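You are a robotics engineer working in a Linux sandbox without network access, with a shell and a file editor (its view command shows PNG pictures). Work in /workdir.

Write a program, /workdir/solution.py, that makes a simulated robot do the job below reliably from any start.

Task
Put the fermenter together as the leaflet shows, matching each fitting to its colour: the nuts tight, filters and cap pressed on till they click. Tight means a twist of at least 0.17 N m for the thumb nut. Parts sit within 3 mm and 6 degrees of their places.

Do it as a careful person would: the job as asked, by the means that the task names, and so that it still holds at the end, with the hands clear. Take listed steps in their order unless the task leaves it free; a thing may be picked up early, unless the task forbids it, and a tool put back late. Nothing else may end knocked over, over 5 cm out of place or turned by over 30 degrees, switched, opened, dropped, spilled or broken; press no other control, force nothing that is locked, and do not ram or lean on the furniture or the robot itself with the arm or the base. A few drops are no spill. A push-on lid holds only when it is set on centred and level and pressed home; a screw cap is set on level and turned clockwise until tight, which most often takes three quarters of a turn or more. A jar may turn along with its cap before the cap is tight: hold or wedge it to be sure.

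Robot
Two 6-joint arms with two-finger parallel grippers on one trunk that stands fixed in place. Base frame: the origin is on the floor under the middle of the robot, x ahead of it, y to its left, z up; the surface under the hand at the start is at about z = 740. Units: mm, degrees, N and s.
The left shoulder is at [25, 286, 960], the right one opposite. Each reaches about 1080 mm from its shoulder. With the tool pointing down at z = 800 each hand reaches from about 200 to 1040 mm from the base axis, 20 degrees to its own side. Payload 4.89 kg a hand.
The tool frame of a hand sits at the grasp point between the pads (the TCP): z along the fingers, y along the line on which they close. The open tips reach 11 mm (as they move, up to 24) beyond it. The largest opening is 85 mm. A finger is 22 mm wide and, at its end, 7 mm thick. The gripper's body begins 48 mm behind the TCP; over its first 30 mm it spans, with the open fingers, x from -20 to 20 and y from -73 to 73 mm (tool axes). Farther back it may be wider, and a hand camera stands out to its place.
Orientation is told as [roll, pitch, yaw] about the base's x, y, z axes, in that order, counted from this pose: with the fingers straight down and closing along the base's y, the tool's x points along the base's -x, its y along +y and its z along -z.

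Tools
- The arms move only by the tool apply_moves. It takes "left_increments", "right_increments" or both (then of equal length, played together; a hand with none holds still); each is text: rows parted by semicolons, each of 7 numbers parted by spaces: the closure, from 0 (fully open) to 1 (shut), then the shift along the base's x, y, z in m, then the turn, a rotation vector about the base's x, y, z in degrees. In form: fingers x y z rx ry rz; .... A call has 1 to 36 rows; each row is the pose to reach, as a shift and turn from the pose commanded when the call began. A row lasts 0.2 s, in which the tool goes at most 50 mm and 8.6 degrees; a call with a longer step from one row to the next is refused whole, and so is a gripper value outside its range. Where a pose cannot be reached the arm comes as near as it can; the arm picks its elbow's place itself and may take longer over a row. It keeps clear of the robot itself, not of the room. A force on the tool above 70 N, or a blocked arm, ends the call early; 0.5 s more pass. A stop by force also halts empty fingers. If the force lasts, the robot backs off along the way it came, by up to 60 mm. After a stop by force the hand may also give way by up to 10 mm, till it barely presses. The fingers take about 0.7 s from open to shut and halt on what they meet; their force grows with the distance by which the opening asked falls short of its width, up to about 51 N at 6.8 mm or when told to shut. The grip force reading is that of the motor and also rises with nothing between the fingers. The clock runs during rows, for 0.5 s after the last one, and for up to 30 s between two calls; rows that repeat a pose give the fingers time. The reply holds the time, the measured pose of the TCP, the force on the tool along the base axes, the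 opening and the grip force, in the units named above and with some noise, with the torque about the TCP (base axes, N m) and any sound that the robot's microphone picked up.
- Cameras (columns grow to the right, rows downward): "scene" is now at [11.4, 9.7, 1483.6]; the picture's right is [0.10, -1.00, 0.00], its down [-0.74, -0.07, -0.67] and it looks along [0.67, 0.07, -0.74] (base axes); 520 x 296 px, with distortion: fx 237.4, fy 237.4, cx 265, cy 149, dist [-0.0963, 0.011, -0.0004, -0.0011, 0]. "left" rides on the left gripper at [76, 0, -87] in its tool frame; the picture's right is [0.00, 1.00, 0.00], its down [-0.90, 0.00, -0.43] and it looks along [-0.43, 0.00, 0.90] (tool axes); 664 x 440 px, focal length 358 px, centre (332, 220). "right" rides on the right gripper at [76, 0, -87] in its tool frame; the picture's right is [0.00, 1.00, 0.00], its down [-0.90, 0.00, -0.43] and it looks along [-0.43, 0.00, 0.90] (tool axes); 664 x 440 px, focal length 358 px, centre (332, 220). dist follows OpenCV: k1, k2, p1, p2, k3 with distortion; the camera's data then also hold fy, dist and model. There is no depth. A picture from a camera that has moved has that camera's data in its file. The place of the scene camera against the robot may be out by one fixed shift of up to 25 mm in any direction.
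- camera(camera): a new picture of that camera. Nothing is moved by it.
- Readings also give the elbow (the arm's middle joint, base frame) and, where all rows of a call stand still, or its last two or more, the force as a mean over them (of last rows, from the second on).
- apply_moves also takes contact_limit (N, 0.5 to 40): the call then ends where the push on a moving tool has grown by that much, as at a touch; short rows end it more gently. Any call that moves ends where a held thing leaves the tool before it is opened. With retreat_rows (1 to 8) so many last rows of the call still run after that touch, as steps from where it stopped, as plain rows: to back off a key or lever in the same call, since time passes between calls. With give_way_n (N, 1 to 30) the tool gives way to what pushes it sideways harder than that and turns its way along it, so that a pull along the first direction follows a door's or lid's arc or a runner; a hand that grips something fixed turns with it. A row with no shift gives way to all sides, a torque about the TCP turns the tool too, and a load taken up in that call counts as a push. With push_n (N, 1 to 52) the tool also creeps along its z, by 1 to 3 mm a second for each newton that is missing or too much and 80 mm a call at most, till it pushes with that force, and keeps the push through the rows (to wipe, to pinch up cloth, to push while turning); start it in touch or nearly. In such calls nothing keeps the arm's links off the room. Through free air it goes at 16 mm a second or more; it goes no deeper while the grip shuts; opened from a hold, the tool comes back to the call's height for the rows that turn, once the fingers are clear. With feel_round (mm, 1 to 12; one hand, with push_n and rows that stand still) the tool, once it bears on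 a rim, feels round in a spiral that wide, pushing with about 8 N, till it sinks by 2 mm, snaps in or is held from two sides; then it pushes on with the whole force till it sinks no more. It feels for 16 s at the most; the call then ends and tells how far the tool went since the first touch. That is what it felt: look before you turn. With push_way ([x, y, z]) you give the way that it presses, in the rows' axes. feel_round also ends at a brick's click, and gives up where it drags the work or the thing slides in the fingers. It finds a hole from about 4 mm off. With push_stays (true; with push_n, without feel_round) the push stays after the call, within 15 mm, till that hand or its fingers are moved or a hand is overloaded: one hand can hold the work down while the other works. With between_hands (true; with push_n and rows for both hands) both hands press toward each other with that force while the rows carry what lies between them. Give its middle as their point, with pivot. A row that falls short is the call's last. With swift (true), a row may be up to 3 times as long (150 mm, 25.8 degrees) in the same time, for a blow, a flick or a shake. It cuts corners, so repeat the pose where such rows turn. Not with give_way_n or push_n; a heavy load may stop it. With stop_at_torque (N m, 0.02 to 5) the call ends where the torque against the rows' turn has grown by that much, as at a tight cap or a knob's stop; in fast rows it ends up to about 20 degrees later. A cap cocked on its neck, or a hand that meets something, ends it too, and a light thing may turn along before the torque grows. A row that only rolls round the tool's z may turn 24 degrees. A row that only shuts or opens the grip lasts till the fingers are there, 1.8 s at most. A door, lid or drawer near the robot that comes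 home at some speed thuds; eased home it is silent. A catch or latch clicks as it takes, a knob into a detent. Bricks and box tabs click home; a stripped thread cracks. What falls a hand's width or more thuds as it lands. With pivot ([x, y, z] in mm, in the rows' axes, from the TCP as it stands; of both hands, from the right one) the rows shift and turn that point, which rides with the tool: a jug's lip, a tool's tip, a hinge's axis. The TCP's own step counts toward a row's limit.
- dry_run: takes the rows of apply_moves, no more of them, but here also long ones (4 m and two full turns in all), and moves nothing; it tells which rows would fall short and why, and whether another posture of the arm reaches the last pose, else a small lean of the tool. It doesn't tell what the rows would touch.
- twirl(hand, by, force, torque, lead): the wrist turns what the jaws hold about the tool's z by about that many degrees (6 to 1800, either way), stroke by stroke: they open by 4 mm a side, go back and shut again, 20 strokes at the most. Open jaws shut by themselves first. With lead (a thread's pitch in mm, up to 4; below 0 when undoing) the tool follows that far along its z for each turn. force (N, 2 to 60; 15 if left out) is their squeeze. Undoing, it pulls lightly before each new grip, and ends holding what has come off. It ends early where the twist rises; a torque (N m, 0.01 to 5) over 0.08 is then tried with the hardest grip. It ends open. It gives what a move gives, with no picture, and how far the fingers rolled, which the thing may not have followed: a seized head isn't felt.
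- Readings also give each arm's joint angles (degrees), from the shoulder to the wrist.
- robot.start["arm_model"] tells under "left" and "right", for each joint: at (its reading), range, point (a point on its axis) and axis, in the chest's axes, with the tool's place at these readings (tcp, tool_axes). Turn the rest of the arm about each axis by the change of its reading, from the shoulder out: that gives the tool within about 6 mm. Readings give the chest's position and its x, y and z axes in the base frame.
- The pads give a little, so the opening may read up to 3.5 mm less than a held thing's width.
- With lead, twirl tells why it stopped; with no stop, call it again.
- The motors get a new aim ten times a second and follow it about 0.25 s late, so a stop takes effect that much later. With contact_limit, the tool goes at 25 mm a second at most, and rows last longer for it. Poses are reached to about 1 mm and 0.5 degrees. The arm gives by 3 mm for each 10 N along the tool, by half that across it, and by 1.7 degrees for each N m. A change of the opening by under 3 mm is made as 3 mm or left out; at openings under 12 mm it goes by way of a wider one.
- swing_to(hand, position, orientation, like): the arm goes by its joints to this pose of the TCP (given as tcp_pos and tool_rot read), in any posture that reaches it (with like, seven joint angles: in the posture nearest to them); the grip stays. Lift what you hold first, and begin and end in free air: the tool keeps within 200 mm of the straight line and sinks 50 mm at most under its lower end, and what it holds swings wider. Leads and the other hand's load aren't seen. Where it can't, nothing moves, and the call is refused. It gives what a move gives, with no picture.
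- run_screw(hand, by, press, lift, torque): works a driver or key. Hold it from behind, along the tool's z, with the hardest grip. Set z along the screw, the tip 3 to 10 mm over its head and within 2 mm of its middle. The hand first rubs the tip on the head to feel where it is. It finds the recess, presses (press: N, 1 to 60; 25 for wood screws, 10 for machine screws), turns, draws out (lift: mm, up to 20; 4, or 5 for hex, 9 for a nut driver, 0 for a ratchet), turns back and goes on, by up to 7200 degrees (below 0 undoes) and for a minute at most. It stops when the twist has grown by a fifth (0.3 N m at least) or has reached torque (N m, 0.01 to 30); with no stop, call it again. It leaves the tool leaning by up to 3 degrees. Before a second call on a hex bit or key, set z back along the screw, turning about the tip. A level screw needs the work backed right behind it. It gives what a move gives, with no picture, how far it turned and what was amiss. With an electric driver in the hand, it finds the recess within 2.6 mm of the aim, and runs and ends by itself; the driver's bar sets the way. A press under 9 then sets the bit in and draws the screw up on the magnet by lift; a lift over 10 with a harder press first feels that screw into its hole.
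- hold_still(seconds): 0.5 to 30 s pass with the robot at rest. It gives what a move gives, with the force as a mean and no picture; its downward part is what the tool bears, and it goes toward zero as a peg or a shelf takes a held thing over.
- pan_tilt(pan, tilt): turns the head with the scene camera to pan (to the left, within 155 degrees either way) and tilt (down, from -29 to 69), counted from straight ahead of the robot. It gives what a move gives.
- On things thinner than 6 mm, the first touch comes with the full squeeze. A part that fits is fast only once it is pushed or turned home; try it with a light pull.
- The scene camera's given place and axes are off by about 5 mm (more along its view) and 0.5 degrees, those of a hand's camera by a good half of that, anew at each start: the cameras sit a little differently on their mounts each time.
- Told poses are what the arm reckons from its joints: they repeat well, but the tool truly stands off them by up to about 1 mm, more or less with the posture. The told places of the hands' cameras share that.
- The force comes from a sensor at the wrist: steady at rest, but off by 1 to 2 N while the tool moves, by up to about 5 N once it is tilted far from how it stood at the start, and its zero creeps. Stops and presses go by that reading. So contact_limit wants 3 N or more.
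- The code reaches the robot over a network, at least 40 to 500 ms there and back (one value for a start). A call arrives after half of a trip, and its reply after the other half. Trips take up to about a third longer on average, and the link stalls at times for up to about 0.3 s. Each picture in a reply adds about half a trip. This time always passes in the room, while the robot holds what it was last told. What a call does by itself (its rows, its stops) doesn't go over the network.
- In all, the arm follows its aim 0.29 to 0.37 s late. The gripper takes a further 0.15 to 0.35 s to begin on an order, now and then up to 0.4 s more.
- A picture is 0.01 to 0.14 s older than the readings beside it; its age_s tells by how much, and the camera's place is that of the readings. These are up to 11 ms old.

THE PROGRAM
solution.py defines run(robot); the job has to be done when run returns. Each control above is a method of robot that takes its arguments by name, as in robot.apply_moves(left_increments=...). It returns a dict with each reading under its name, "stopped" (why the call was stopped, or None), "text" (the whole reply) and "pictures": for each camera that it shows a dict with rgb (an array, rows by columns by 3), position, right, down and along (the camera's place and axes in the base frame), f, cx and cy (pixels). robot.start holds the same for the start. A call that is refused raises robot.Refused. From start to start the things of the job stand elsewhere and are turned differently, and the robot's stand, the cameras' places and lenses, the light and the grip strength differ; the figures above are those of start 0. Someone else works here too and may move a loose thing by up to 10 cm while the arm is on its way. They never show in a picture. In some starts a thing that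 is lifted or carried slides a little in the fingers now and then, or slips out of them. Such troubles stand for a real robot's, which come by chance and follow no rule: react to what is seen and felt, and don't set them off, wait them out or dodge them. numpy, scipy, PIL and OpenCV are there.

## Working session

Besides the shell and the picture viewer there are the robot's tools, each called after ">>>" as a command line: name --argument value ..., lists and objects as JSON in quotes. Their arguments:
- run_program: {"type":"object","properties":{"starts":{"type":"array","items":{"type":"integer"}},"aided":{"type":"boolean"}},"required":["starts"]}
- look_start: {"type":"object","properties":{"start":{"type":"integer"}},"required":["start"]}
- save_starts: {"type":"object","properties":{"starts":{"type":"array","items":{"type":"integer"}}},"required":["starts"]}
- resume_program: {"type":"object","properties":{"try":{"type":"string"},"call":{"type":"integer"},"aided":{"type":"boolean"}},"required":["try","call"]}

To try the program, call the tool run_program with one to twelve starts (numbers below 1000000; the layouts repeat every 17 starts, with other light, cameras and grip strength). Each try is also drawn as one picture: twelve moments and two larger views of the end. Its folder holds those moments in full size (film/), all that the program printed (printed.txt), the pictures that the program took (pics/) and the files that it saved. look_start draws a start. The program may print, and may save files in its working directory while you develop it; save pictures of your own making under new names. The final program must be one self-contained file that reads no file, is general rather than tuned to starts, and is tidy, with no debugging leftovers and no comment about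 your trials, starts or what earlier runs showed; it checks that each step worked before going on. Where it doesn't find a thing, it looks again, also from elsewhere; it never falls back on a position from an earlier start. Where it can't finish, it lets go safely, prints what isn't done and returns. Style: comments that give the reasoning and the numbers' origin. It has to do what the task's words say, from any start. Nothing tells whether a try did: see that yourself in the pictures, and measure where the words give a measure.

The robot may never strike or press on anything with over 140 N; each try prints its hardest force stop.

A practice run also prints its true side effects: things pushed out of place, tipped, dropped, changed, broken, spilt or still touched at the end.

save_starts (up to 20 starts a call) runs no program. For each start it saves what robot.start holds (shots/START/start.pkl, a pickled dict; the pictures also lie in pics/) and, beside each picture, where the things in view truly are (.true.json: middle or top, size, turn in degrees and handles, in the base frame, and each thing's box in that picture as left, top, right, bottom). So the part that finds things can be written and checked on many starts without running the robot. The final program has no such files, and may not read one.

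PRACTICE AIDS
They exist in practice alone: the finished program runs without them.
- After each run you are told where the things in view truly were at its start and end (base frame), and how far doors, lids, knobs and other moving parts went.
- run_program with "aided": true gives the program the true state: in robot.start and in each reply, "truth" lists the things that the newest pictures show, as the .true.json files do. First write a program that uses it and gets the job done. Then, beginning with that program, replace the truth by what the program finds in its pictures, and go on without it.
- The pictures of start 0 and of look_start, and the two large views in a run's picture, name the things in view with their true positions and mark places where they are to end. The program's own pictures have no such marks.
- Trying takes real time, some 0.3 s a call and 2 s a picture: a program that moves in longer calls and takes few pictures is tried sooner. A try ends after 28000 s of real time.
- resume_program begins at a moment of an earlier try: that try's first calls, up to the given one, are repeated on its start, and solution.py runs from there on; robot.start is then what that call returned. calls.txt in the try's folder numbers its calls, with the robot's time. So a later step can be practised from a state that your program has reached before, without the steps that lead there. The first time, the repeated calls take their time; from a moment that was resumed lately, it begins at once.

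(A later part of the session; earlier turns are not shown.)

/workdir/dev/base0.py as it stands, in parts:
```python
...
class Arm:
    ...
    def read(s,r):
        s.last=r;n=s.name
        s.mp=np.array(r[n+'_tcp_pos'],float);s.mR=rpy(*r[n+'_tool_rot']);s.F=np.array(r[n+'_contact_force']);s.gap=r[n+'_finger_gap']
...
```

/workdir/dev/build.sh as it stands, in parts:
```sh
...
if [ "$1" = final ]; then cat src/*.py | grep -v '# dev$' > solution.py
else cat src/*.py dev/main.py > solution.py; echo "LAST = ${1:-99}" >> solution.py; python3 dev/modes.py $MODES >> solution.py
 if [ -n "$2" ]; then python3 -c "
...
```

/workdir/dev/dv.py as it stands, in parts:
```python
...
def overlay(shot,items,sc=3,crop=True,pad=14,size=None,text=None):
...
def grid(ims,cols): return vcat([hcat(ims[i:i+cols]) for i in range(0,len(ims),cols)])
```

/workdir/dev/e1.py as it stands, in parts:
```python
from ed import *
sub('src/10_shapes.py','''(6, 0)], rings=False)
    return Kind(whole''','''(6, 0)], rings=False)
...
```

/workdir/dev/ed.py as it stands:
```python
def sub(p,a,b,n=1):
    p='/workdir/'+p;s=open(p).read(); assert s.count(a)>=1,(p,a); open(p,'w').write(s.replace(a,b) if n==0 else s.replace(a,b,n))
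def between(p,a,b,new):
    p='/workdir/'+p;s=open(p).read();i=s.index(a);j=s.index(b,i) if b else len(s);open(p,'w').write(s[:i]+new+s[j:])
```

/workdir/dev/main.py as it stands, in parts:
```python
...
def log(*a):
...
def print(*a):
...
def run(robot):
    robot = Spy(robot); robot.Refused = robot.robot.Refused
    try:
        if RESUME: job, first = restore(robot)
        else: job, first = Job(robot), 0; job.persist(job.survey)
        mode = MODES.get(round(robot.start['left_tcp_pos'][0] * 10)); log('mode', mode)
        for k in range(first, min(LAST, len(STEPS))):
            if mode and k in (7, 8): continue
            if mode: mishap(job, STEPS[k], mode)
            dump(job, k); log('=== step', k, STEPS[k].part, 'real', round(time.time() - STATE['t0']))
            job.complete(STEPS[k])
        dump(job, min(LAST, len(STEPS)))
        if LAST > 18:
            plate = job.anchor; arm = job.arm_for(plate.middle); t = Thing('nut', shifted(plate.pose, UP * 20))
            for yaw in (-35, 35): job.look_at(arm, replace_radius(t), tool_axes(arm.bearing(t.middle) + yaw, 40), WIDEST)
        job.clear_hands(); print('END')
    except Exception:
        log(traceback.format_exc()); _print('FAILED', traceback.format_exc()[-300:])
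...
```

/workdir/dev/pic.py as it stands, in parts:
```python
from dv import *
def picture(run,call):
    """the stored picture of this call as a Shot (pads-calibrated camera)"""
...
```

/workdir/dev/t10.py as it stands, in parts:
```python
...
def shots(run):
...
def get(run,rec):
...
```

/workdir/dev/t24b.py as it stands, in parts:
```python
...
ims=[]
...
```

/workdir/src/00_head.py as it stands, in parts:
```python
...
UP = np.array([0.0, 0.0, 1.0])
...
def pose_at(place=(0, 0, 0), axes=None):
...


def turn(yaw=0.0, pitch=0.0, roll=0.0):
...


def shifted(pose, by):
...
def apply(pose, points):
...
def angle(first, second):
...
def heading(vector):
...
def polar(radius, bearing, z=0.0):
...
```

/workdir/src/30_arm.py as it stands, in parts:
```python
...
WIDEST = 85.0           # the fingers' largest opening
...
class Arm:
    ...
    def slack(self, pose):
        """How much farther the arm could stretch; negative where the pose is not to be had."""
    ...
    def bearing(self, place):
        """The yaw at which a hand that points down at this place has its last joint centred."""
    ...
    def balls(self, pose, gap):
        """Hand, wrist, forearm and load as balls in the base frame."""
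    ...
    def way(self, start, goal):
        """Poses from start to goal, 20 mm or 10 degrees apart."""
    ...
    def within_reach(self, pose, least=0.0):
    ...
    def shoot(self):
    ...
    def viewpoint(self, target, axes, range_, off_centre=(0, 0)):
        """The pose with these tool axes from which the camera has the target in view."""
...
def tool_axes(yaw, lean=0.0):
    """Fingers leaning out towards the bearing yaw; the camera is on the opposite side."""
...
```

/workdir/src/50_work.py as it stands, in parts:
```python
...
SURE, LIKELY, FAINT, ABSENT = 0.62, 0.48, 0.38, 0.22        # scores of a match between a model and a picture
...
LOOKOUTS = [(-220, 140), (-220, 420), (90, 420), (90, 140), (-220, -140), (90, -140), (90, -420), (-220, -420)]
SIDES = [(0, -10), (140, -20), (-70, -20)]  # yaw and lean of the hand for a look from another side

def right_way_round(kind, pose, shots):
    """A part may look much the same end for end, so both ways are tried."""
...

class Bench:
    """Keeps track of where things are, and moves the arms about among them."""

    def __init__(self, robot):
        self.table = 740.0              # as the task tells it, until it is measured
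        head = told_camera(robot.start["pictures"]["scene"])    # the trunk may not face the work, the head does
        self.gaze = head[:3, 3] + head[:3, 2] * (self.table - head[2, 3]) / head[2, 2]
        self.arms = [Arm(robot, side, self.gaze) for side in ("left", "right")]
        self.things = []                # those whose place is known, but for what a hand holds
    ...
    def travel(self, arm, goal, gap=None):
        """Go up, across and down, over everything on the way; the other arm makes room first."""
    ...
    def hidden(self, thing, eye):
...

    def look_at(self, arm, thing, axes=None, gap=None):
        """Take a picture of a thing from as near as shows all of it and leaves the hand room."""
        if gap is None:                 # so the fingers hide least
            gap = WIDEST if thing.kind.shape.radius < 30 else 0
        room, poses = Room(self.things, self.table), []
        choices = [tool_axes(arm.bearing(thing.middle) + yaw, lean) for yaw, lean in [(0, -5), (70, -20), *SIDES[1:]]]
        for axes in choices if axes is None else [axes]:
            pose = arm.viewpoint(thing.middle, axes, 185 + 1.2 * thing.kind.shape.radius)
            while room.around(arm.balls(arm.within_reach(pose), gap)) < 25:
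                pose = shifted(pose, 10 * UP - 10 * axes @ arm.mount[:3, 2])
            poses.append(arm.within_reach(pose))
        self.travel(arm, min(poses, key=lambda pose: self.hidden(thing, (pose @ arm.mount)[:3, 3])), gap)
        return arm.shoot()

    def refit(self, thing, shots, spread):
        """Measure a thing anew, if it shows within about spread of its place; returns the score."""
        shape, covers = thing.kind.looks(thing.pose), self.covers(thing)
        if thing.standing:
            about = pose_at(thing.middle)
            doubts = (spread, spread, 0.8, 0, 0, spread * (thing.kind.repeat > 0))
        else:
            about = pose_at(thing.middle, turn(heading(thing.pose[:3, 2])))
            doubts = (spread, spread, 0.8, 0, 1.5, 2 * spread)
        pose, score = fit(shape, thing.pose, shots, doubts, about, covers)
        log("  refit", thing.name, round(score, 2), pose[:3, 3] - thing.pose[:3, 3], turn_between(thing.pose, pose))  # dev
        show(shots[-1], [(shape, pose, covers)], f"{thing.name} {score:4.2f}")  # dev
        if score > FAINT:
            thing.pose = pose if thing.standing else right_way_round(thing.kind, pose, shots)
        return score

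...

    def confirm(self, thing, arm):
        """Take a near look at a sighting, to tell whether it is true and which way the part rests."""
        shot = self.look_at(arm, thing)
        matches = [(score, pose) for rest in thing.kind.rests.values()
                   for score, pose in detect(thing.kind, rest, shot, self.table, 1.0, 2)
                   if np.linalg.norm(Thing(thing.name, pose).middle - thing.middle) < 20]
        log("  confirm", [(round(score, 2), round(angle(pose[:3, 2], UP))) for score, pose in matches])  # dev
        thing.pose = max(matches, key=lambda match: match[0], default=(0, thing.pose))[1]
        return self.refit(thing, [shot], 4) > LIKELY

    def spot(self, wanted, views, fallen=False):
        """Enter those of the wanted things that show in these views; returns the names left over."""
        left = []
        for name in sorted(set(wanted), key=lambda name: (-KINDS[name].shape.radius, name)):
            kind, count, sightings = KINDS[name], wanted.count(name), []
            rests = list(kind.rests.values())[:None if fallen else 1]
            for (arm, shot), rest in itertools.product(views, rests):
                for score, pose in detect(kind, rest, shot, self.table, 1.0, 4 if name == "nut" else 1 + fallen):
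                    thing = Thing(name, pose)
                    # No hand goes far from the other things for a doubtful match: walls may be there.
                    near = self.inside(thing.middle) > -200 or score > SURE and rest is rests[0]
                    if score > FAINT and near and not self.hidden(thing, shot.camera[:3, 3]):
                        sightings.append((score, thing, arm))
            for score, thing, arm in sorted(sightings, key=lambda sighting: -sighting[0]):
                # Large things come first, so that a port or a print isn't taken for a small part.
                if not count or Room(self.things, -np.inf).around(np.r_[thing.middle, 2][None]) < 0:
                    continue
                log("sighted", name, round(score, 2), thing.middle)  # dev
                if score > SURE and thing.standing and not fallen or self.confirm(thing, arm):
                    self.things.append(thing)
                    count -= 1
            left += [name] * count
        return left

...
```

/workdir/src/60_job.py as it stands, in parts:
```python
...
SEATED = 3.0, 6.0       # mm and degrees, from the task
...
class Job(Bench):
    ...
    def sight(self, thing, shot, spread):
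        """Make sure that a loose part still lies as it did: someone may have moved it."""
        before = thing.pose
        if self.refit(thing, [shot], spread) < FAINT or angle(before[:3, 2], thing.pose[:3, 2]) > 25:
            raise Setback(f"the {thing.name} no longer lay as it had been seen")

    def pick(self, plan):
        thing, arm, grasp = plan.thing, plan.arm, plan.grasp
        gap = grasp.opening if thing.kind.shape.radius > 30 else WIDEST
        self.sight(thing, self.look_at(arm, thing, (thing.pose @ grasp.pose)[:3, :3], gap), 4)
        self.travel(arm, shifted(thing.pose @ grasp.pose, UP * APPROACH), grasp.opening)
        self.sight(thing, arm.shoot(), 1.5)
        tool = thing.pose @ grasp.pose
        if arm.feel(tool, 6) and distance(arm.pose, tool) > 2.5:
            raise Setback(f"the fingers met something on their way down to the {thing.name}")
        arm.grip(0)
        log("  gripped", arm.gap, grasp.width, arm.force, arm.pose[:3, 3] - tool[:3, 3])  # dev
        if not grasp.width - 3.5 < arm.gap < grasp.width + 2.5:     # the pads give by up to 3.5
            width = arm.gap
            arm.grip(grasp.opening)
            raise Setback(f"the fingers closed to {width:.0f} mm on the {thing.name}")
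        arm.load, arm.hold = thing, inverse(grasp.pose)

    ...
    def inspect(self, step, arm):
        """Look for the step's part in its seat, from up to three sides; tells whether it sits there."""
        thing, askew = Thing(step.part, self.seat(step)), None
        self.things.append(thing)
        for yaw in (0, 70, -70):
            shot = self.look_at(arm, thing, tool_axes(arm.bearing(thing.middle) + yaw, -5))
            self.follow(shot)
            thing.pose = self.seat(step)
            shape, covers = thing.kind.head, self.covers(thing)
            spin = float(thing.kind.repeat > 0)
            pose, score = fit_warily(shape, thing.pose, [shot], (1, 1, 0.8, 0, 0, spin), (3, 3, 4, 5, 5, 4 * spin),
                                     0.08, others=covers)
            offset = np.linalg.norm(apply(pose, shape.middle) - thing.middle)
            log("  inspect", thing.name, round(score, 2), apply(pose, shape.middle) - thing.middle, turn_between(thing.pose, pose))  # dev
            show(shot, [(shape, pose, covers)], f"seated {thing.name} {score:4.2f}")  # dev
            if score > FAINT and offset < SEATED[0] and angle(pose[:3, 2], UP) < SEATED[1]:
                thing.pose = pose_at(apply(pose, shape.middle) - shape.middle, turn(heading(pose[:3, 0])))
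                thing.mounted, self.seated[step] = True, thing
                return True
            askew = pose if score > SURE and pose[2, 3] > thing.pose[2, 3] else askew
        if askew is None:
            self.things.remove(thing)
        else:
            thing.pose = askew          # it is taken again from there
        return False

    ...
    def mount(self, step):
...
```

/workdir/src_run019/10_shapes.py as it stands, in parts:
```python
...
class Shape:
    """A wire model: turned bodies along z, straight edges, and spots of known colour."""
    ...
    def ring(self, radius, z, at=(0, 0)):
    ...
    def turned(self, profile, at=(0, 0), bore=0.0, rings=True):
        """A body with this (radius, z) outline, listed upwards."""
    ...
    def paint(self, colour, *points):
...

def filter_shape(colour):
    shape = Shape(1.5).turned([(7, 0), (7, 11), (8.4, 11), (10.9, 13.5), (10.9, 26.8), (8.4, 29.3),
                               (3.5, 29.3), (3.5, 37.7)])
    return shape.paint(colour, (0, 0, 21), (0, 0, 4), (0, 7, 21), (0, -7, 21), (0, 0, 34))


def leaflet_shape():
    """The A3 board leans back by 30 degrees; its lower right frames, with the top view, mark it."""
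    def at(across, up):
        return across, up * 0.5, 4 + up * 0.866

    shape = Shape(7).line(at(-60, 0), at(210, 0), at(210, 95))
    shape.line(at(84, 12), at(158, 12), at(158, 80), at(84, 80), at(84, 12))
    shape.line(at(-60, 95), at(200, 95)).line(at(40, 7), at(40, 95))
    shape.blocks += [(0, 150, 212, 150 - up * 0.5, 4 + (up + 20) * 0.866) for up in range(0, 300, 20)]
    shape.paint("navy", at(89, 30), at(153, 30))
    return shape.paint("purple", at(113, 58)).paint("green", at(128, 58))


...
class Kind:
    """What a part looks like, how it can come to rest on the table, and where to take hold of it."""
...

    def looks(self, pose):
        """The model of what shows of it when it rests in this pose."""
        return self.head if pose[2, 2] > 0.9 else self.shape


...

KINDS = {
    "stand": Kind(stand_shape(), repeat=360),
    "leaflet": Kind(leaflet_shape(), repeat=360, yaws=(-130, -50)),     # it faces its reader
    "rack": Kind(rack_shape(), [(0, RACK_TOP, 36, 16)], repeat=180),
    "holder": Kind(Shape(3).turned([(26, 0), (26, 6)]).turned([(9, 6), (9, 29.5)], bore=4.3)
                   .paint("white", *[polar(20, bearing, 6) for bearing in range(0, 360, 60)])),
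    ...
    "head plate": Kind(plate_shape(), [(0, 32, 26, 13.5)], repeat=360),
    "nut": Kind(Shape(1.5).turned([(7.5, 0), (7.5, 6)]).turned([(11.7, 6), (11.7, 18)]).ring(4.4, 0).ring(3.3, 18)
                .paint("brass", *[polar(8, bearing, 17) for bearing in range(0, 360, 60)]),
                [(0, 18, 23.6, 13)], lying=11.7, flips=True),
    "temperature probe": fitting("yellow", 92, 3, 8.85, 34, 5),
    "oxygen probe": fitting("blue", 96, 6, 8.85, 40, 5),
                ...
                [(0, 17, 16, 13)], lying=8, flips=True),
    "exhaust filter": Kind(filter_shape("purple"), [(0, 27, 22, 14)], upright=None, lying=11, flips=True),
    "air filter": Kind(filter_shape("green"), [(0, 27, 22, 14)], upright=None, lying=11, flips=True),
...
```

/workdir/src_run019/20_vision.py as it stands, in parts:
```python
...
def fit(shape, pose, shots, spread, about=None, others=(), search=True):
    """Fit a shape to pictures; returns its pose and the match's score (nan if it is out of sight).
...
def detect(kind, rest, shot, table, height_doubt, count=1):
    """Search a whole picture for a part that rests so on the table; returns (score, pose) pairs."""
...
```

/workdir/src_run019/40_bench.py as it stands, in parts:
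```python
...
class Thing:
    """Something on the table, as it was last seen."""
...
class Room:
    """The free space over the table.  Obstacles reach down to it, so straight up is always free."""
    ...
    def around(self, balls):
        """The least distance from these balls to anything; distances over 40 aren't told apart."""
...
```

View /workdir/v/a.png

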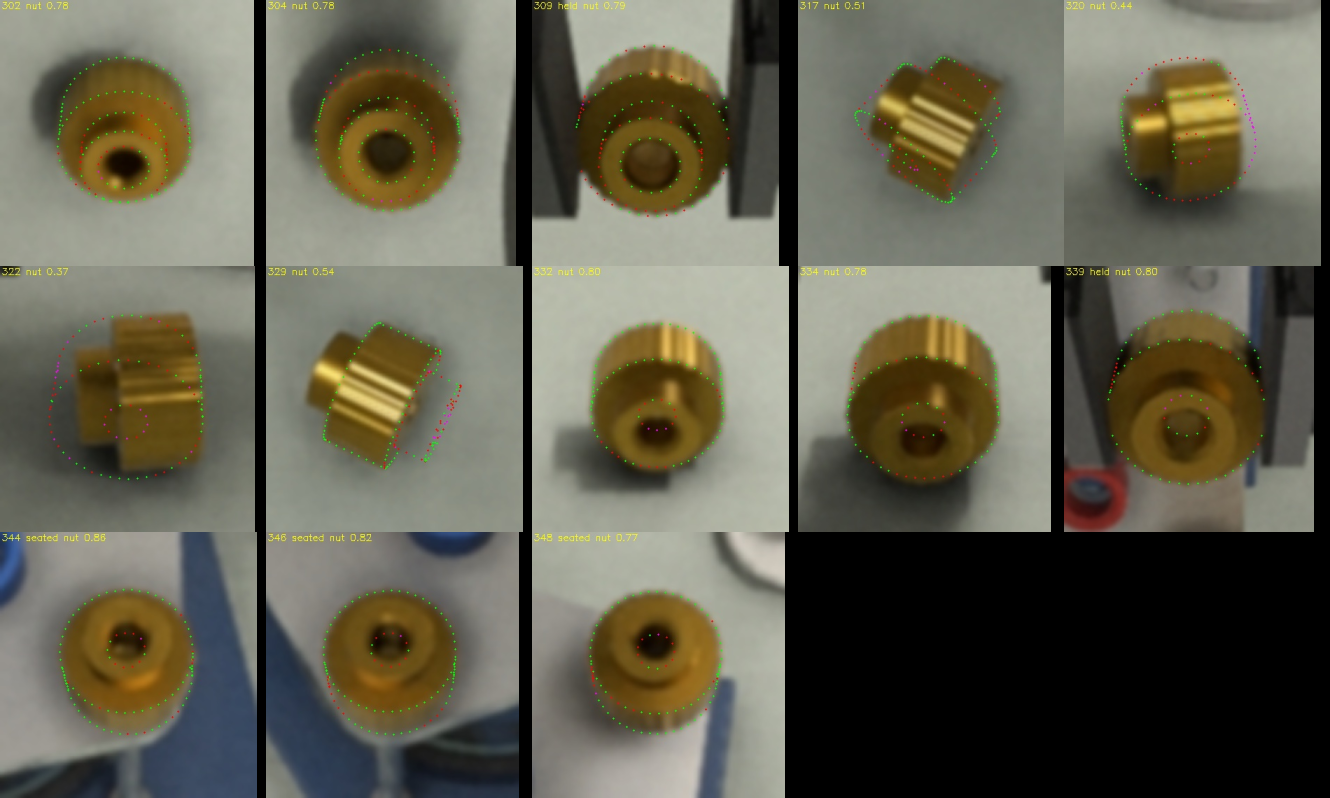

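```bash
cd /workdir/dev && cat t10.py | head -12 && python3 - <<'E'
from ed import *
between('src/10_shapes.py','    "nut": Kind(','    "temperature probe"','''    "nut": Kind(collar_shape(1.5).turned([(11.7, 6), (11.7, 18)]).ring(4.4, 0).ring(3.3, 18)
                .paint("brass", *[polar(8.5, bearing, 14.5) for bearing in range(0, 360, 60)]),
                [(0, 18, 23.6, 13)], lying=11.7, ends=(collar_shape(1.5), 12), flips=True),
''')
sub('src/10_shapes.py','def filter_shape','''def collar_shape(spacing):
    return Shape(spacing).turned([(7.5, 0), (7.5, 6)])


def filter_shape''')
E
cat > t38.py <<'E'
from pic import *
K=KINDS['nut']
for run in ('021_start1021','017_start107','018_start6','021_start1030','021_start1024','017_start103'):
    table=float(open(f'../runs/{run}/log.txt').read().split('] table ')[1].split()[0]);n=0
    for l in open(f'../runs/{run}/truth.txt'):
        c,T=json.loads(l)
        for t in T:
            if 'nut' in t['name'] and 60<t['tilt']<120 and t['centre'][2]<table+15 and n<9:
                s=picture(run,c)
                if np.linalg.norm(s.camera[:3,3]-t['centre'])>500: continue
                n+=1
                r=sorted([(round(a,2),round(angle(p[:3,2],UP)),round(heading(p[:3,2]))) for rest in K.rests.values() for a,p in detect(K,rest,s,table,1.0,4) if np.linalg.norm(apply(p,K.shape.middle)-t['centre'])<15])[::-1]
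                print(run,c,round(np.linalg.norm(s.camera[:3,3]-t['centre'])),r[:3])
E
python3 t38.py
```

```text
from dv import *
def shots(run):
    out=[]
    for name,text,pic,cam,tool,gap,pose in pickle.load(open(f'{run}/fits.pkl','rb')):
        out.append((name,text,pic,cam,tool,gap,pose))
    return out
def get(run,rec):
    rgb=cv2.imread(f'{run}/{rec[2]}')[:,:,::-1]
    s=Shot(dict(rgb=rgb,f=357.5,cx=332,cy=220),rec[3],rec[4],rec[5]);s.rgb=rgb;return s
if __name__=='__main__':
  for st in (1,12,5):
    run=f'../runs/010_start{st}';R=shots(run);plate=None;seen=set();rows=[]
021_start1021 315 443 [(0.48, 180, -90), (0.43, 0, 0)]
021_start1021 317 195 [(0.53, 90, -91), (0.37, 0, 0), (0.32, 180, -90)]
021_start1021 320 198 [(0.57, 90, -91), (0.45, 180, -90), (0.42, 0, 0)]
021_start1021 322 145 [(0.72, 90, -91), (0.37, 0, 0), (0.36, 180, -90)]
021_start1021 325 408 []
021_start1021 327 441 [(0.58, 0, 0), (0.46, 180, -90)]
021_start1021 329 195 [(0.53, 90, -90), (0.5, 0, 0), (0.39, 180, -90)]
021_start1021 332 194 [(0.8, 90, 90), (0.52, 0, 0), (0.43, 180, -90)]
021_start1021 334 143 [(0.79, 90, 90), (0.47, 0, 0), (0.31, 180, -90)]
018_start6 228 490 []
018_start6 231 431 [(0.6, 0, 0), (0.58, 180, -90)]
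018_start6 233 258 [(0.78, 90, 70), (0.49, 0, 0), (0.41, 180, -90)]
018_start6 235 424 []
018_start6 237 410 []
018_start6 242 380 [(0.78, 90, 68), (0.61, 0, 0), (0.5, 180, -90)]
018_start6 247 391 [(0.78, 90, 69), (0.62, 0, 0), (0.52, 180, -90)]
018_start6 250 332 []
018_start6 252 308 []
021_start1030 253 434 [(0.71, 0, 0), (0.61, 90, -44), (0.48, 180, -90)]
021_start1030 255 195 [(0.72, 90, -45), (0.46, 0, 0), (0.38, 180, -90)]
021_start1030 257 199 [(0.6, 90, -45), (0.59, 0, 0), (0.43, 180, -90)]
021_start1030 259 157 [(0.73, 90, -45), (0.44, 180, -90), (0.39, 0, 0)]
```

```bash
cd /workdir/dev && cat > t39.py <<'E'
from pic import *
K=KINDS['nut'];run='021_start1021';ims=[]
S=[picture(run,c) for c in (317,320,322,329,332,334)]
p,sc=fit(K.shape,pose_at((523,-41,740.7),turn(-90))@K.rests['lying'],S,(2,2,1,0,0,3));print(sc,apply(p,K.shape.middle))
for s in S:
    q,sc=fit(K.shape,p,[s],(1,1,.5,0,0,1));ims.append(overlay(s,[(K.shape,q)],size=400,text='%.2f'%sc))
cv2.imwrite('../v/a.png',grid(ims,3))
E
python3 t39.py
```

```text
0.6333648763825869 [522.86 -40.62 753.66]
```

View /workdir/v/a.png

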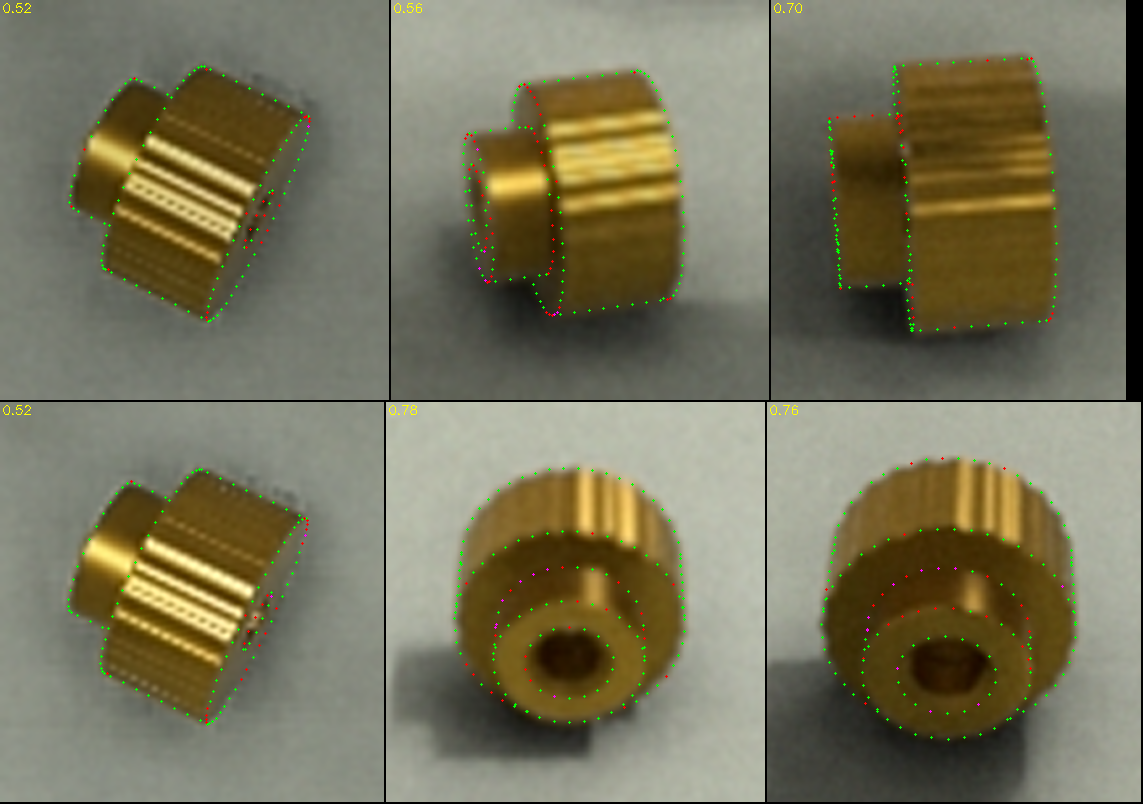

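```bash
cd /workdir/dev && python3 - <<'E'
from ed import *
between('src/10_shapes.py','    "nut": Kind(','    "temperature probe"','''    "nut": Kind(Shape(1.5).turned([(7.5, 0), (7.5, 6)]).turned([(11.7, 6), (11.7, 18)]).ring(4.4, 0).ring(3.3, 18)
                .paint("brass", *[polar(8.5, bearing, 14.5) for bearing in range(0, 360, 60)]),
                [(0, 18, 23.6, 13)], lying=11.7, flips=True, ends=(Shape(0.7).ring(7.5, 0), 12)),     # the collar
''')
between('src/10_shapes.py','def collar_shape','def filter_shape','')
E
cat > t40.py <<'E'
from t10 import *
from multiprocessing import Pool
import collections
K=KINDS['nut'];cases=[]
for run in sorted(glob.glob('../runs/01[789]_*')+glob.glob('../runs/021_*')):
    T=dict(json.loads(l) for l in open(run+'/truth.txt'))
    for r in shots(run):
        if r[1][:-5] in ('nut','seated nut') and float(r[1][-4:])>0.45:
            mid=apply(r[6],K.shape.middle);t=[t for t in T.get(int(r[0][1:5]),[]) if 'nut' in t['name'] and np.linalg.norm(mid-t['centre'])<12]
            cases.append((run,r,t[0]['tilt'] if t else None))
def one(case):
    run,r,tilt=case;s=get(run,r);pose=r[6]
    flipped = pose @ pose_at(UP * 2 * K.waist, turn(roll=180))
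    return (r[1][:-5],round(angle(pose[:3,2],UP)/90)*90,None if tilt is None else round(tilt/90)*90),[fit(K.ends, way, [s], (1, 1, 1, 0, 0, 0),others=[(K.shape,way)])[1] for way in (pose, flipped)]+[fit(K.shape,pose,[s],(.5,.5,0,0,0,0),search=False)[1]-float(r[1][-4:])],run[8:]+r[0][:5]
R=collections.defaultdict(list)
for k,v,n in Pool(2).map(one,cases): R[k].append((v,n))
for k,v in R.items():
    a=np.array([x for x,_ in v])
    if len(v)>20: print(k,len(v),'own',np.isnan(a[:,0]).sum(),np.sort(a[:,0])[:4],'flipped',-np.sort(-a[:,1])[:8],'dscore',np.sort(a[:,2])[[0,1,2,-1]])
    else: print(k,*[f'{n[-9:]} {x[0]:.2f}/{x[1]:.2f};' for x,n in v])
E
python3 t40.py
```

```text
('nut', 0, None) 86 own 85 [-0. nan nan nan] flipped [0.49 0.47 0.43 0.43 0.43 0.42 0.42 0.42] dscore [-0.92 -0.9  -0.89  0.01]
('nut', 0, 0) 277 own 264 [0. 0. 0. 0.] flipped [0.51 0.5  0.48 0.47 0.46 0.45 0.45 0.45] dscore [-0.95 -0.94 -0.94   nan]
('nut', 180, None) t103o0210 0.65/nan; t107o0150 0.78/nan; t107o0152 0.64/nan; t107o0154 0.86/nan;
('seated nut', 0, None) 27 own 27 [nan nan nan nan] flipped [0.42 0.42 0.42 0.42 0.41 0.41 0.41 0.41] dscore [-0.01 -0.01 -0.    0.01]
('nut', 90, None) t107o0134 0.71/0.39; t107o0136 0.36/nan; t107o0138 nan/0.00; t107o0177 0.68/0.42; t107o0179 nan/0.42; t107o0181 nan/0.32;
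('nut', 180, 180) t107o0235 0.77/nan; 1021o0218 0.79/nan; 1021o0302 0.77/nan; 1021o0304 0.72/nan; 1030o0119 0.83/nan; 1030o0241 0.70/nan; 1030o0243 0.88/nan;
('seated nut', 0, 0) 94 own 92 [0.45 0.47  nan  nan] flipped [0.5  0.49 0.46 0.45 0.43 0.43 0.43 0.42] dscore [-0.02 -0.01 -0.01  0.01]
('nut', 90, 90) art6o0233 0.77/0.43; 1021o0317 0.49/0.39; 1021o0329 nan/0.71; 1021o0332 nan/0.85; 1021o0334 nan/0.82; 1030o0255 0.55/0.53; 1030o0257 0.82/0.53; 1030o0259 0.82/0.49;
('seated nut', 0, 180) 1021o0344 nan/0.66; 1021o0346 nan/0.64; 1021o0348 nan/0.47; 1021o0434 nan/0.68;
```

```bash
cd /workdir && python3 - <<'E'
import re,glob,collections,numpy as np
R=collections.defaultdict(list)
for f in glob.glob('runs/01[789]_*/log.txt')+glob.glob('runs/02*/log.txt'):
    for m in re.finditer(r'refit ([a-z ]+) 0\.\d+ .*\n.*ends \[(.*?)\]',open(f).read()):
        R[m[1]].append(np.array(m[2].split(),float))
for k,v in R.items():
    v=np.array(v);d=v[:,0]-v[:,1];print(k,len(v),[tuple(int(y) for y in x) for x in v[np.argsort(d)[:16]] if np.isfinite(x).all()])
E
```

```text
air filter 126 [(54, 51), (62, 55), (56, 49), (62, 53), (60, 50), (50, 39), (55, 44), (63, 52), (65, 54), (63, 52), (53, 42), (71, 59), (65, 53), (61, 49), (58, 45), (57, 44)]
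stirrer 135 [(63, 70), (74, 78), (72, 74), (37, 33), (49, 38), (69, 54), (73, 57), (55, 39), (56, 39), (67, 49), (61, 43), (63, 45), (63, 45), (64, 45), (74, 54), (60, 38)]
exhaust filter 122 [(54, 46), (67, 58), (62, 52), (54, 42), (58, 46), (63, 51), (67, 55), (64, 51), (57, 44), (51, 38), (71, 57), (72, 58), (68, 54), (66, 52), (61, 47), (64, 50)]
nut 15 [(80, 78), (78, 75), (71, 64), (72, 64), (44, 35), (66, 56), (70, 59), (52, 35), (73, 56), (54, 36), (78, 51), (90, 53), (92, 54), (78, 40), (73, 33)]
cap 12 [(81, 77), (76, 72), (63, 58), (80, 72), (72, 61), (76, 60), (67, 51), (75, 57), (79, 61), (73, 53), (79, 57), (82, 29)]
motor 12 [(71, 53), (71, 53), (71, 53), (72, 53), (79, 59), (81, 60), (84, 63), (83, 60), (79, 49), (80, 50), (80, 49), (78, 46)]
```

```bash
cd /workdir && grep -E -B1 -A5 "ends \[(63. 70|74. 78|72. 74|37. 33)" runs/01[789]_*/log.txt runs/02*/log.txt | grep -E "ends|stirrer" | cut -c6-150
```

```text
017_start103/log.txt-[29 96s]   refit stirrer 0.69 [-0.1  0.1  0.4] [-0.1  0.2 -0.1]
017_start103/log.txt:[29 96s]     ends [74. 78.]
018_start0/log.txt-[78 265s]   refit stirrer 0.42 [0.1 2.3 0.1] [-0.2  0.  -0.1]
018_start0/log.txt:[78 265s]     ends [37. 33.]
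018_start0/log.txt-[78 265s] sighted stirrer 0.41 [796.2 270.7 757.5]
018_start0/log.txt-[80 272s]   refit stirrer 0.60 [-0.  0.  0.] [0.1 0.  0. ]
018_start0/log.txt-[80 272s]     ends [73. 44.]
018_start0/log.txt-[80 272s] plan stirrer [801.  280.  757.8] left cost 5.0 open 19 | yaw 90 lean -60 slack 159 | yaw -4 lean 30 slack 276 [723.8
020_start1/log.txt-[31 115s]   refit stirrer 0.62 [-0.1  0.1  0.3] [-0.1  0.2 -0.1]
020_start1/log.txt:[31 115s]     ends [63. 70.]
020_start1/log.txt-[33 121s]     ends [65. 52.]
021_start1024/log.txt-[35 141s]   refit stirrer 0.61 [-0.1 -0.1  0.6] [-0.2  0.4  0.1]
021_start1024/log.txt:[35 141s]     ends [72. 74.]
```

```bash
cd /workdir/dev && cat > t40.py <<'E'
from t10 import *
from multiprocessing import Pool
import collections
cases=[]
for run in sorted(glob.glob('../runs/01[789]_*')+glob.glob('../runs/02*')):
    T=dict(json.loads(l) for l in open(run+'/truth.txt'))
    for r in shots(run):
        name=r[1][:-5].replace('seated ','')
        if name in KINDS and (abs(r[6][2,2])<.5 or r[1].startswith('seated nut')) and float(r[1][-4:])>0.45:
            cases.append((run,r,name))
def one(case):
    run,r,name=case;s=get(run,r);pose=r[6];K=KINDS[name]
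    flipped = pose @ pose_at(UP * 2 * K.waist, turn(roll=180))
    return r[1][:-5]+'*'*('1021' in run and name=='nut' and r[0]>'o0325'),[[fit(K.ends, way, [s], sp,others=[(K.shape,way)],search=se)[1] for way in (pose, flipped)] for sp,se in (((1.5,1.5,0,0,0,0),True),((.6,.6,0,0,0,0),True),((1,1,0,0,0,0),False))]
R=collections.defaultdict(list)
for k,v in Pool(2).map(one,cases): R[k].append(v)
for k,v in R.items():
    v=np.array(v)
    for j in range(3):
        own,fl=np.nan_to_num(v[:,j,0],nan=.5),np.nan_to_num(v[:,j,1]);d=np.sort(own-fl)
        print(k,len(v),j,d[:7],'median',np.median(d).round(2))
E
time python3 t40.py
```

```text
stirrer 134 0 [-0.15  0.01  0.08  0.1   0.13  0.13  0.15] median 0.38
stirrer 134 1 [0.26 0.31 0.32 0.33 0.36 0.37 0.39] median 0.59
stirrer 134 2 [0.25 0.27 0.29 0.34 0.37 0.37 0.4 ] median 0.6
air filter 125 0 [0.07 0.08 0.1  0.1  0.11 0.11 0.11] median 0.19
air filter 125 1 [0.09 0.11 0.11 0.12 0.12 0.12 0.13] median 0.22
air filter 125 2 [0.14 0.15 0.15 0.15 0.16 0.17 0.18] median 0.39
exhaust filter 122 0 [0.06 0.07 0.07 0.07 0.1  0.1  0.12] median 0.2
exhaust filter 122 1 [0.08 0.1  0.11 0.11 0.12 0.14 0.15] median 0.23
exhaust filter 122 2 [0.18 0.19 0.19 0.2  0.21 0.21 0.21] median 0.38
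seated nut 121 0 [0.   0.04 0.05 0.06 0.06 0.06 0.06] median 0.09
seated nut 121 1 [0.04 0.07 0.07 0.07 0.07 0.09 0.09] median 0.13
seated nut 121 2 [0.07 0.07 0.08 0.08 0.08 0.08 0.08] median 0.11
nut 11 0 [-0.16 -0.12  0.07  0.18  0.27  0.3   0.35] median 0.3
nut 11 1 [-0.06  0.18  0.24  0.28  0.32  0.33  0.35] median 0.33
nut 11 2 [-0.08  0.02  0.05  0.17  0.29  0.31  0.36] median 0.31
cap 12 0 [-0.06 -0.03  0.04  0.07  0.09  0.09  0.1 ] median 0.1
cap 12 1 [-0.04 -0.03  0.05  0.07  0.08  0.09  0.1 ] median 0.09
cap 12 2 [-0.05 -0.03  0.04  0.07  0.17  0.17  0.17] median 0.17
motor 12 0 [0.15 0.18 0.18 0.21 0.22 0.22 0.23] median 0.22
motor 12 1 [0.16 0.2  0.21 0.23 0.28 0.28 0.31] median 0.29
motor 12 2 [0.21 0.23 0.23 0.24 0.27 0.28 0.3 ] median 0.29
nut* 3 0 [-0.35 -0.28 -0.24] median -0.28
nut* 3 1 [-0.35 -0.28 -0.19] median -0.28
nut* 3 2 [-0.35 -0.28 -0.18] median -0.28
seated nut* 4 0 [-0.2  -0.16 -0.14  0.02] median -0.15
seated nut* 4 1 [-0.19 -0.17 -0.14  0.05] median -0.16
seated nut* 4 2 [-0.19 -0.16 -0.14  0.04] median -0.15
real	0m29.510s
user	0m54.369s
sys	0m3.533s
```

```bash
cd /workdir/dev && python3 - <<'E'
from ed import *
sub('src/10_shapes.py','''def filter_shape(colour):''','''def filter_kind(colour):''')
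sub('src/10_shapes.py','''    return shape.paint(colour, (0, 0, 21), (0, 0, 4), (0, 7, 21), (0, -7, 21), (0, 0, 34))
''','''    shape.paint(colour, (0, 0, 21), (0, 0, 4), (0, 7, 21), (0, -7, 21), (0, 0, 34))
    return Kind(shape, [(0, 27, 22, 14)], upright=None, lying=11, flips=True, ends=(shape, 20.1))
''')
s=open('../src/10_shapes.py').read();i=s.index('def filter_kind');j=s.index('def leaflet_shape');blk=s[i:j];s=s[:i]+s[j:]
s=s.replace('KINDS = {',blk+'KINDS = {');open('../src/10_shapes.py','w').write(s)
between('src/10_shapes.py','    "exhaust filter"','    "motor"','''    "exhaust filter": filter_kind("purple"),
    "air filter": filter_kind("green"),
''')
E
sed -e "s/pose=r\[6\];K=KINDS\[name\]/K=KINDS[name];pose=r[6]@pose_at(UP * 2 * K.waist, turn(roll=180));pose=fit(K.shape,pose,[s],(3,3,.8,0,1.5,5),pose_at(apply(pose,K.shape.middle),turn(heading(pose[:3,2]))))[0]/" -e "s/ or r\[1\].startswith('seated nut')//" -e "s/d=np.sort(own-fl)/d=np.sort(fl-own)/" t40.py > t40b.py; python3 t40b.py
```

```text
stirrer 134 0 [-0.23 -0.02 -0.    0.01  0.07  0.14  0.18] median 0.39
stirrer 134 1 [0.2  0.24 0.24 0.32 0.37 0.37 0.39] median 0.58
stirrer 134 2 [0.25 0.29 0.29 0.32 0.33 0.36 0.41] median 0.6
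air filter 125 0 [0.04 0.04 0.06 0.06 0.06 0.09 0.1 ] median 0.18
air filter 125 1 [0.03 0.04 0.05 0.06 0.06 0.09 0.1 ] median 0.18
air filter 125 2 [0.04 0.04 0.04 0.05 0.08 0.09 0.1 ] median 0.18
exhaust filter 122 0 [0.07 0.07 0.08 0.09 0.09 0.1  0.1 ] median 0.19
exhaust filter 122 1 [0.04 0.08 0.08 0.09 0.09 0.09 0.1 ] median 0.19
exhaust filter 122 2 [0.03 0.04 0.07 0.08 0.08 0.1  0.1 ] median 0.19
nut 11 0 [-0.47 -0.43 -0.32 -0.16 -0.14 -0.12  0.08] median -0.12
nut 11 1 [-0.32 -0.32 -0.11  0.24  0.28  0.33  0.36] median 0.33
nut 11 2 [-0.5  -0.41  0.01  0.08  0.33  0.38  0.42] median 0.38
cap 12 0 [0.03 0.06 0.07 0.07 0.11 0.13 0.15] median 0.14
cap 12 1 [0.03 0.06 0.06 0.06 0.11 0.11 0.13] median 0.12
cap 12 2 [-0.22 -0.19 -0.13 -0.12  0.03  0.07  0.07] median 0.07
motor 12 0 [0.03 0.07 0.07 0.08 0.14 0.16 0.16] median 0.16
motor 12 1 [0.04 0.05 0.07 0.07 0.15 0.16 0.16] median 0.16
motor 12 2 [-0.13 -0.12 -0.12 -0.11 -0.09 -0.08  0.04] median -0.02
nut* 3 0 [-0.88 -0.85 -0.25] median -0.85
nut* 3 1 [-0.88 -0.85 -0.2 ] median -0.85
nut* 3 2 [-0.85 -0.78 -0.2 ] median -0.78
```

```bash
cd /workdir/dev && cat > t41.py <<'E'
from t10 import *
K=KINDS['nut'];ims=[]
for run in sorted(glob.glob('../runs/01[789]_*')+glob.glob('../runs/02*')):
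    for r in shots(run):
        if r[1][:-5]=='nut' and abs(r[6][2,2])<.5 and float(r[1][-4:])>0.45 and '1021' not in run:
            s=get(run,r);F=pose_at(UP * 2 * K.waist, turn(roll=180));pose=r[6]@F
            pose,sc=fit(K.shape,pose,[s],(3,3,.8,0,1.5,5),pose_at(apply(pose,K.shape.middle),turn(heading(pose[:3,2]))))
            e=[fit(K.ends, way, [s], (.6,.6,0,0,0,0),others=[(K.shape,way)])[1] for way in (pose, pose@F)]
            ims.append(overlay(s,[(K.shape,pose)],size=250,text='%s %s %.2f|%.2f %.2f'%(r[0][2:5],r[1][-4:],sc,*e)))
cv2.imwrite('../v/a.png',grid(ims,5))
E
python3 t41.py
```

```text
(no output)
```

View /workdir/v/a.png

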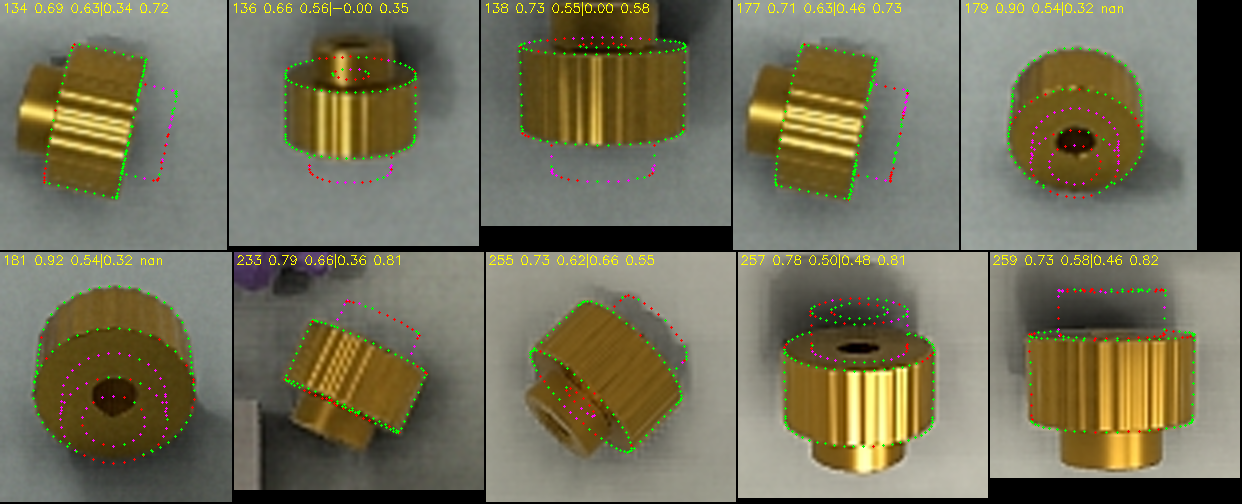

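```bash
cd /workdir/dev && python3 - <<'E'
from ed import *
between('src/50_work.py','SIDES = [','class Bench','''
# Yaw and lean of the hand: for views of the table, and for near looks from above or at a slant.
SIDES = [(0, -10), (140, -20), (-70, -20)]
STEEP = [(0, -5), (70, -20), (140, -20), (-70, -20)]
SLANTED = [(70, 5), (-70, 5), (0, 20), (140, -5)]


def is_reversed(kind, pose, shots):
    """A part may look much the same end for end: does the other way round match it better?"""
    def score(way):                     # an end that is out of sight speaks neither for nor against
        return np.nan_to_num([fit(shape, way, shots, (0.6, 0.6, 0, 0, 0, 0), others=[(kind.shape, way)])[1]
                              for shape in (kind.shape, kind.ends)], nan=0.45).mean()

    log("    ends", score(pose), score(kind.reversed(pose)))  # dev
    return score(kind.reversed(pose)) > score(pose) + 0.05


''')
sub('src/10_shapes.py','''    def looks(self, pose):''','''    def reversed(self, pose):
        return pose @ pose_at(UP * 2 * self.waist, turn(roll=180))

    def looks(self, pose):''')
between('src/50_work.py','    def look_at','    def refit','''    def look_at(self, arm, thing, sides=STEEP, axes=None, gap=None):
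        """Take a picture of a thing from as near as shows all of it and leaves the hand room.

        Unless the hand's axes are given, the first of the sides is taken that has it in sight.
        """
        if gap is None:                 # so the fingers hide least
            gap = WIDEST if thing.kind.shape.radius < 30 else 0
        room, poses = Room(self.things, self.table), []
        choices = [tool_axes(arm.bearing(thing.middle) + yaw, lean) for yaw, lean in sides]
        for choice in choices if axes is None else [axes]:
            pose = arm.viewpoint(thing.middle, choice, 185 + 1.2 * thing.kind.shape.radius)
            while room.around(arm.balls(arm.within_reach(pose), gap)) < 25:
                pose = shifted(pose, 10 * UP - 10 * choice @ arm.mount[:3, 2])
            poses.append(arm.within_reach(pose))
        pose = min(poses, key=lambda pose: (arm.slack(pose) < -5, self.hidden(thing, (pose @ arm.mount)[:3, 3])))
        self.travel(arm, pose, gap)
        return arm.shoot()

''')
sub('src/50_work.py','thing.pose = pose if thing.standing else right_way_round(thing.kind, pose, shots)','thing.pose = pose')
between('src/50_work.py','    def confirm','    def spot','''    def confirm(self, thing, arm):
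        """Take two near looks at a sighting, to tell whether it is true and which way the part rests."""
        ways, shots = [Thing(thing.name, thing.pose)], []
        for sides in (STEEP, SLANTED):
            shots.append(self.look_at(arm, thing, sides))
            found = [Thing(thing.name, pose) for rest in thing.kind.rests.values()
                     for _, pose in detect(thing.kind, rest, shots[-1], self.table, 1.0, 2)]
            ways += [way for way in found if np.linalg.norm(way.middle - thing.middle) < 20]
            scores = np.nan_to_num([self.refit(way, shots, 3) for way in ways])
            log("  confirm", [(round(float(score), 2), round(angle(way.pose[:3, 2], UP))) for score, way in zip(scores, ways)])  # dev
            if scores.max() < FAINT:
                return False
            thing.pose = ways[scores.argmax()].pose
        if not thing.standing and is_reversed(thing.kind, thing.pose, shots):
            thing.pose = thing.kind.reversed(thing.pose)
        return any(self.refit(thing, [shot], 1.5) > LIKELY for shot in shots)

''')
sub('src/60_job.py','''        before = thing.pose
        if self.refit(thing, [shot], spread) < FAINT or angle(before[:3, 2], thing.pose[:3, 2]) > 25:
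''','''        if (self.refit(thing, [shot], spread) < FAINT
                or not thing.standing and is_reversed(thing.kind, thing.pose, [shot])):
''')
sub('src/60_job.py','self.look_at(arm, thing, (thing.pose @ grasp.pose)[:3, :3], gap)','self.look_at(arm, thing, axes=(thing.pose @ grasp.pose)[:3, :3], gap=gap)')
sub('src/60_job.py','self.look_at(arm, thing, tool_axes(arm.bearing(thing.middle) + yaw, -5))','self.look_at(arm, thing, [(yaw, -5)])')
sub('src/60_job.py','''            if score > FAINT and offset < SEATED[0]''','''            if score > FAINT and step.finish == "screw" and is_reversed(thing.kind, pose, [shot]):
                askew = thing.pose @ thing.kind.rests["upside down"]    # only a nut goes on either way up
                break
            if score > FAINT and offset < SEATED[0]''')
sub('dev/main.py','tool_axes(arm.bearing(t.middle) + yaw, 40), WIDEST','[(yaw, 40)], gap=WIDEST')
E
cat > t42.py <<'E'
from t10 import *
import dv,collections
from multiprocessing import Pool
cases=[]
for run in sorted(glob.glob('../runs/01[789]_*')+glob.glob('../runs/02*')):
    for r in shots(run):
        name=r[1][:-5].replace('seated ','')
        if name in KINDS and (abs(r[6][2,2])<.5 or r[1].startswith('seated nut')) and float(r[1][-4:])>0.45: cases.append((run,r,name))
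def one(case):
    run,r,name=case;s=get(run,r);pose=r[6];K=KINDS[name];out=[];dv.log=lambda _,a,b:out.append(b-a)
    is_reversed(K,pose,[s])
    w=K.reversed(pose);is_reversed(K,fit(K.shape,w,[s],(3,3,.8,0,1.5,5),pose_at(apply(w,K.shape.middle),turn(heading(w[:3,2]))))[0],[s])
    return r[1][:-5]+'*'*('1021' in run and name=='nut' and r[0]>'o0315'),out
R=collections.defaultdict(list)
for k,v in Pool(2).map(one,cases): R[k].append(v)
for k,v in R.items(): v=np.array(v);print(k,len(v),'stored pose, worst',-np.sort(-v[:,0])[:4],'flipped, worst',np.sort(v[:,1])[:5])
E
python3 t42.py
```

```text
stirrer 134 stored pose, worst [-0.15 -0.16 -0.17 -0.18] flipped, worst [0.13 0.13 0.14 0.18 0.2 ]
air filter 125 stored pose, worst [-0.08 -0.09 -0.1  -0.1 ] flipped, worst [0.03 0.04 0.05 0.06 0.06]
exhaust filter 122 stored pose, worst [-0.07 -0.09 -0.1  -0.11] flipped, worst [0.04 0.08 0.08 0.09 0.09]
seated nut 121 stored pose, worst [-0.15 -0.16 -0.18 -0.18] flipped, worst [0.15 0.18 0.18 0.18 0.2 ]
nut 10 stored pose, worst [-0.01 -0.2  -0.2  -0.24] flipped, worst [-0.02  0.18  0.23  0.24  0.25]
cap 12 stored pose, worst [ 0.04  0.03 -0.05 -0.07] flipped, worst [0.03 0.06 0.06 0.06 0.11]
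motor 12 stored pose, worst [-0.16 -0.2  -0.21 -0.23] flipped, worst [0.04 0.05 0.07 0.07 0.15]
nut* 4 stored pose, worst [ 0.2   0.17  0.15 -0.2 ] flipped, worst [-0.21 -0.2  -0.16  0.2 ]
seated nut* 4 stored pose, worst [ 0.12  0.07  0.07 -0.04] flipped, worst [-0.12 -0.07 -0.07  0.04]
```

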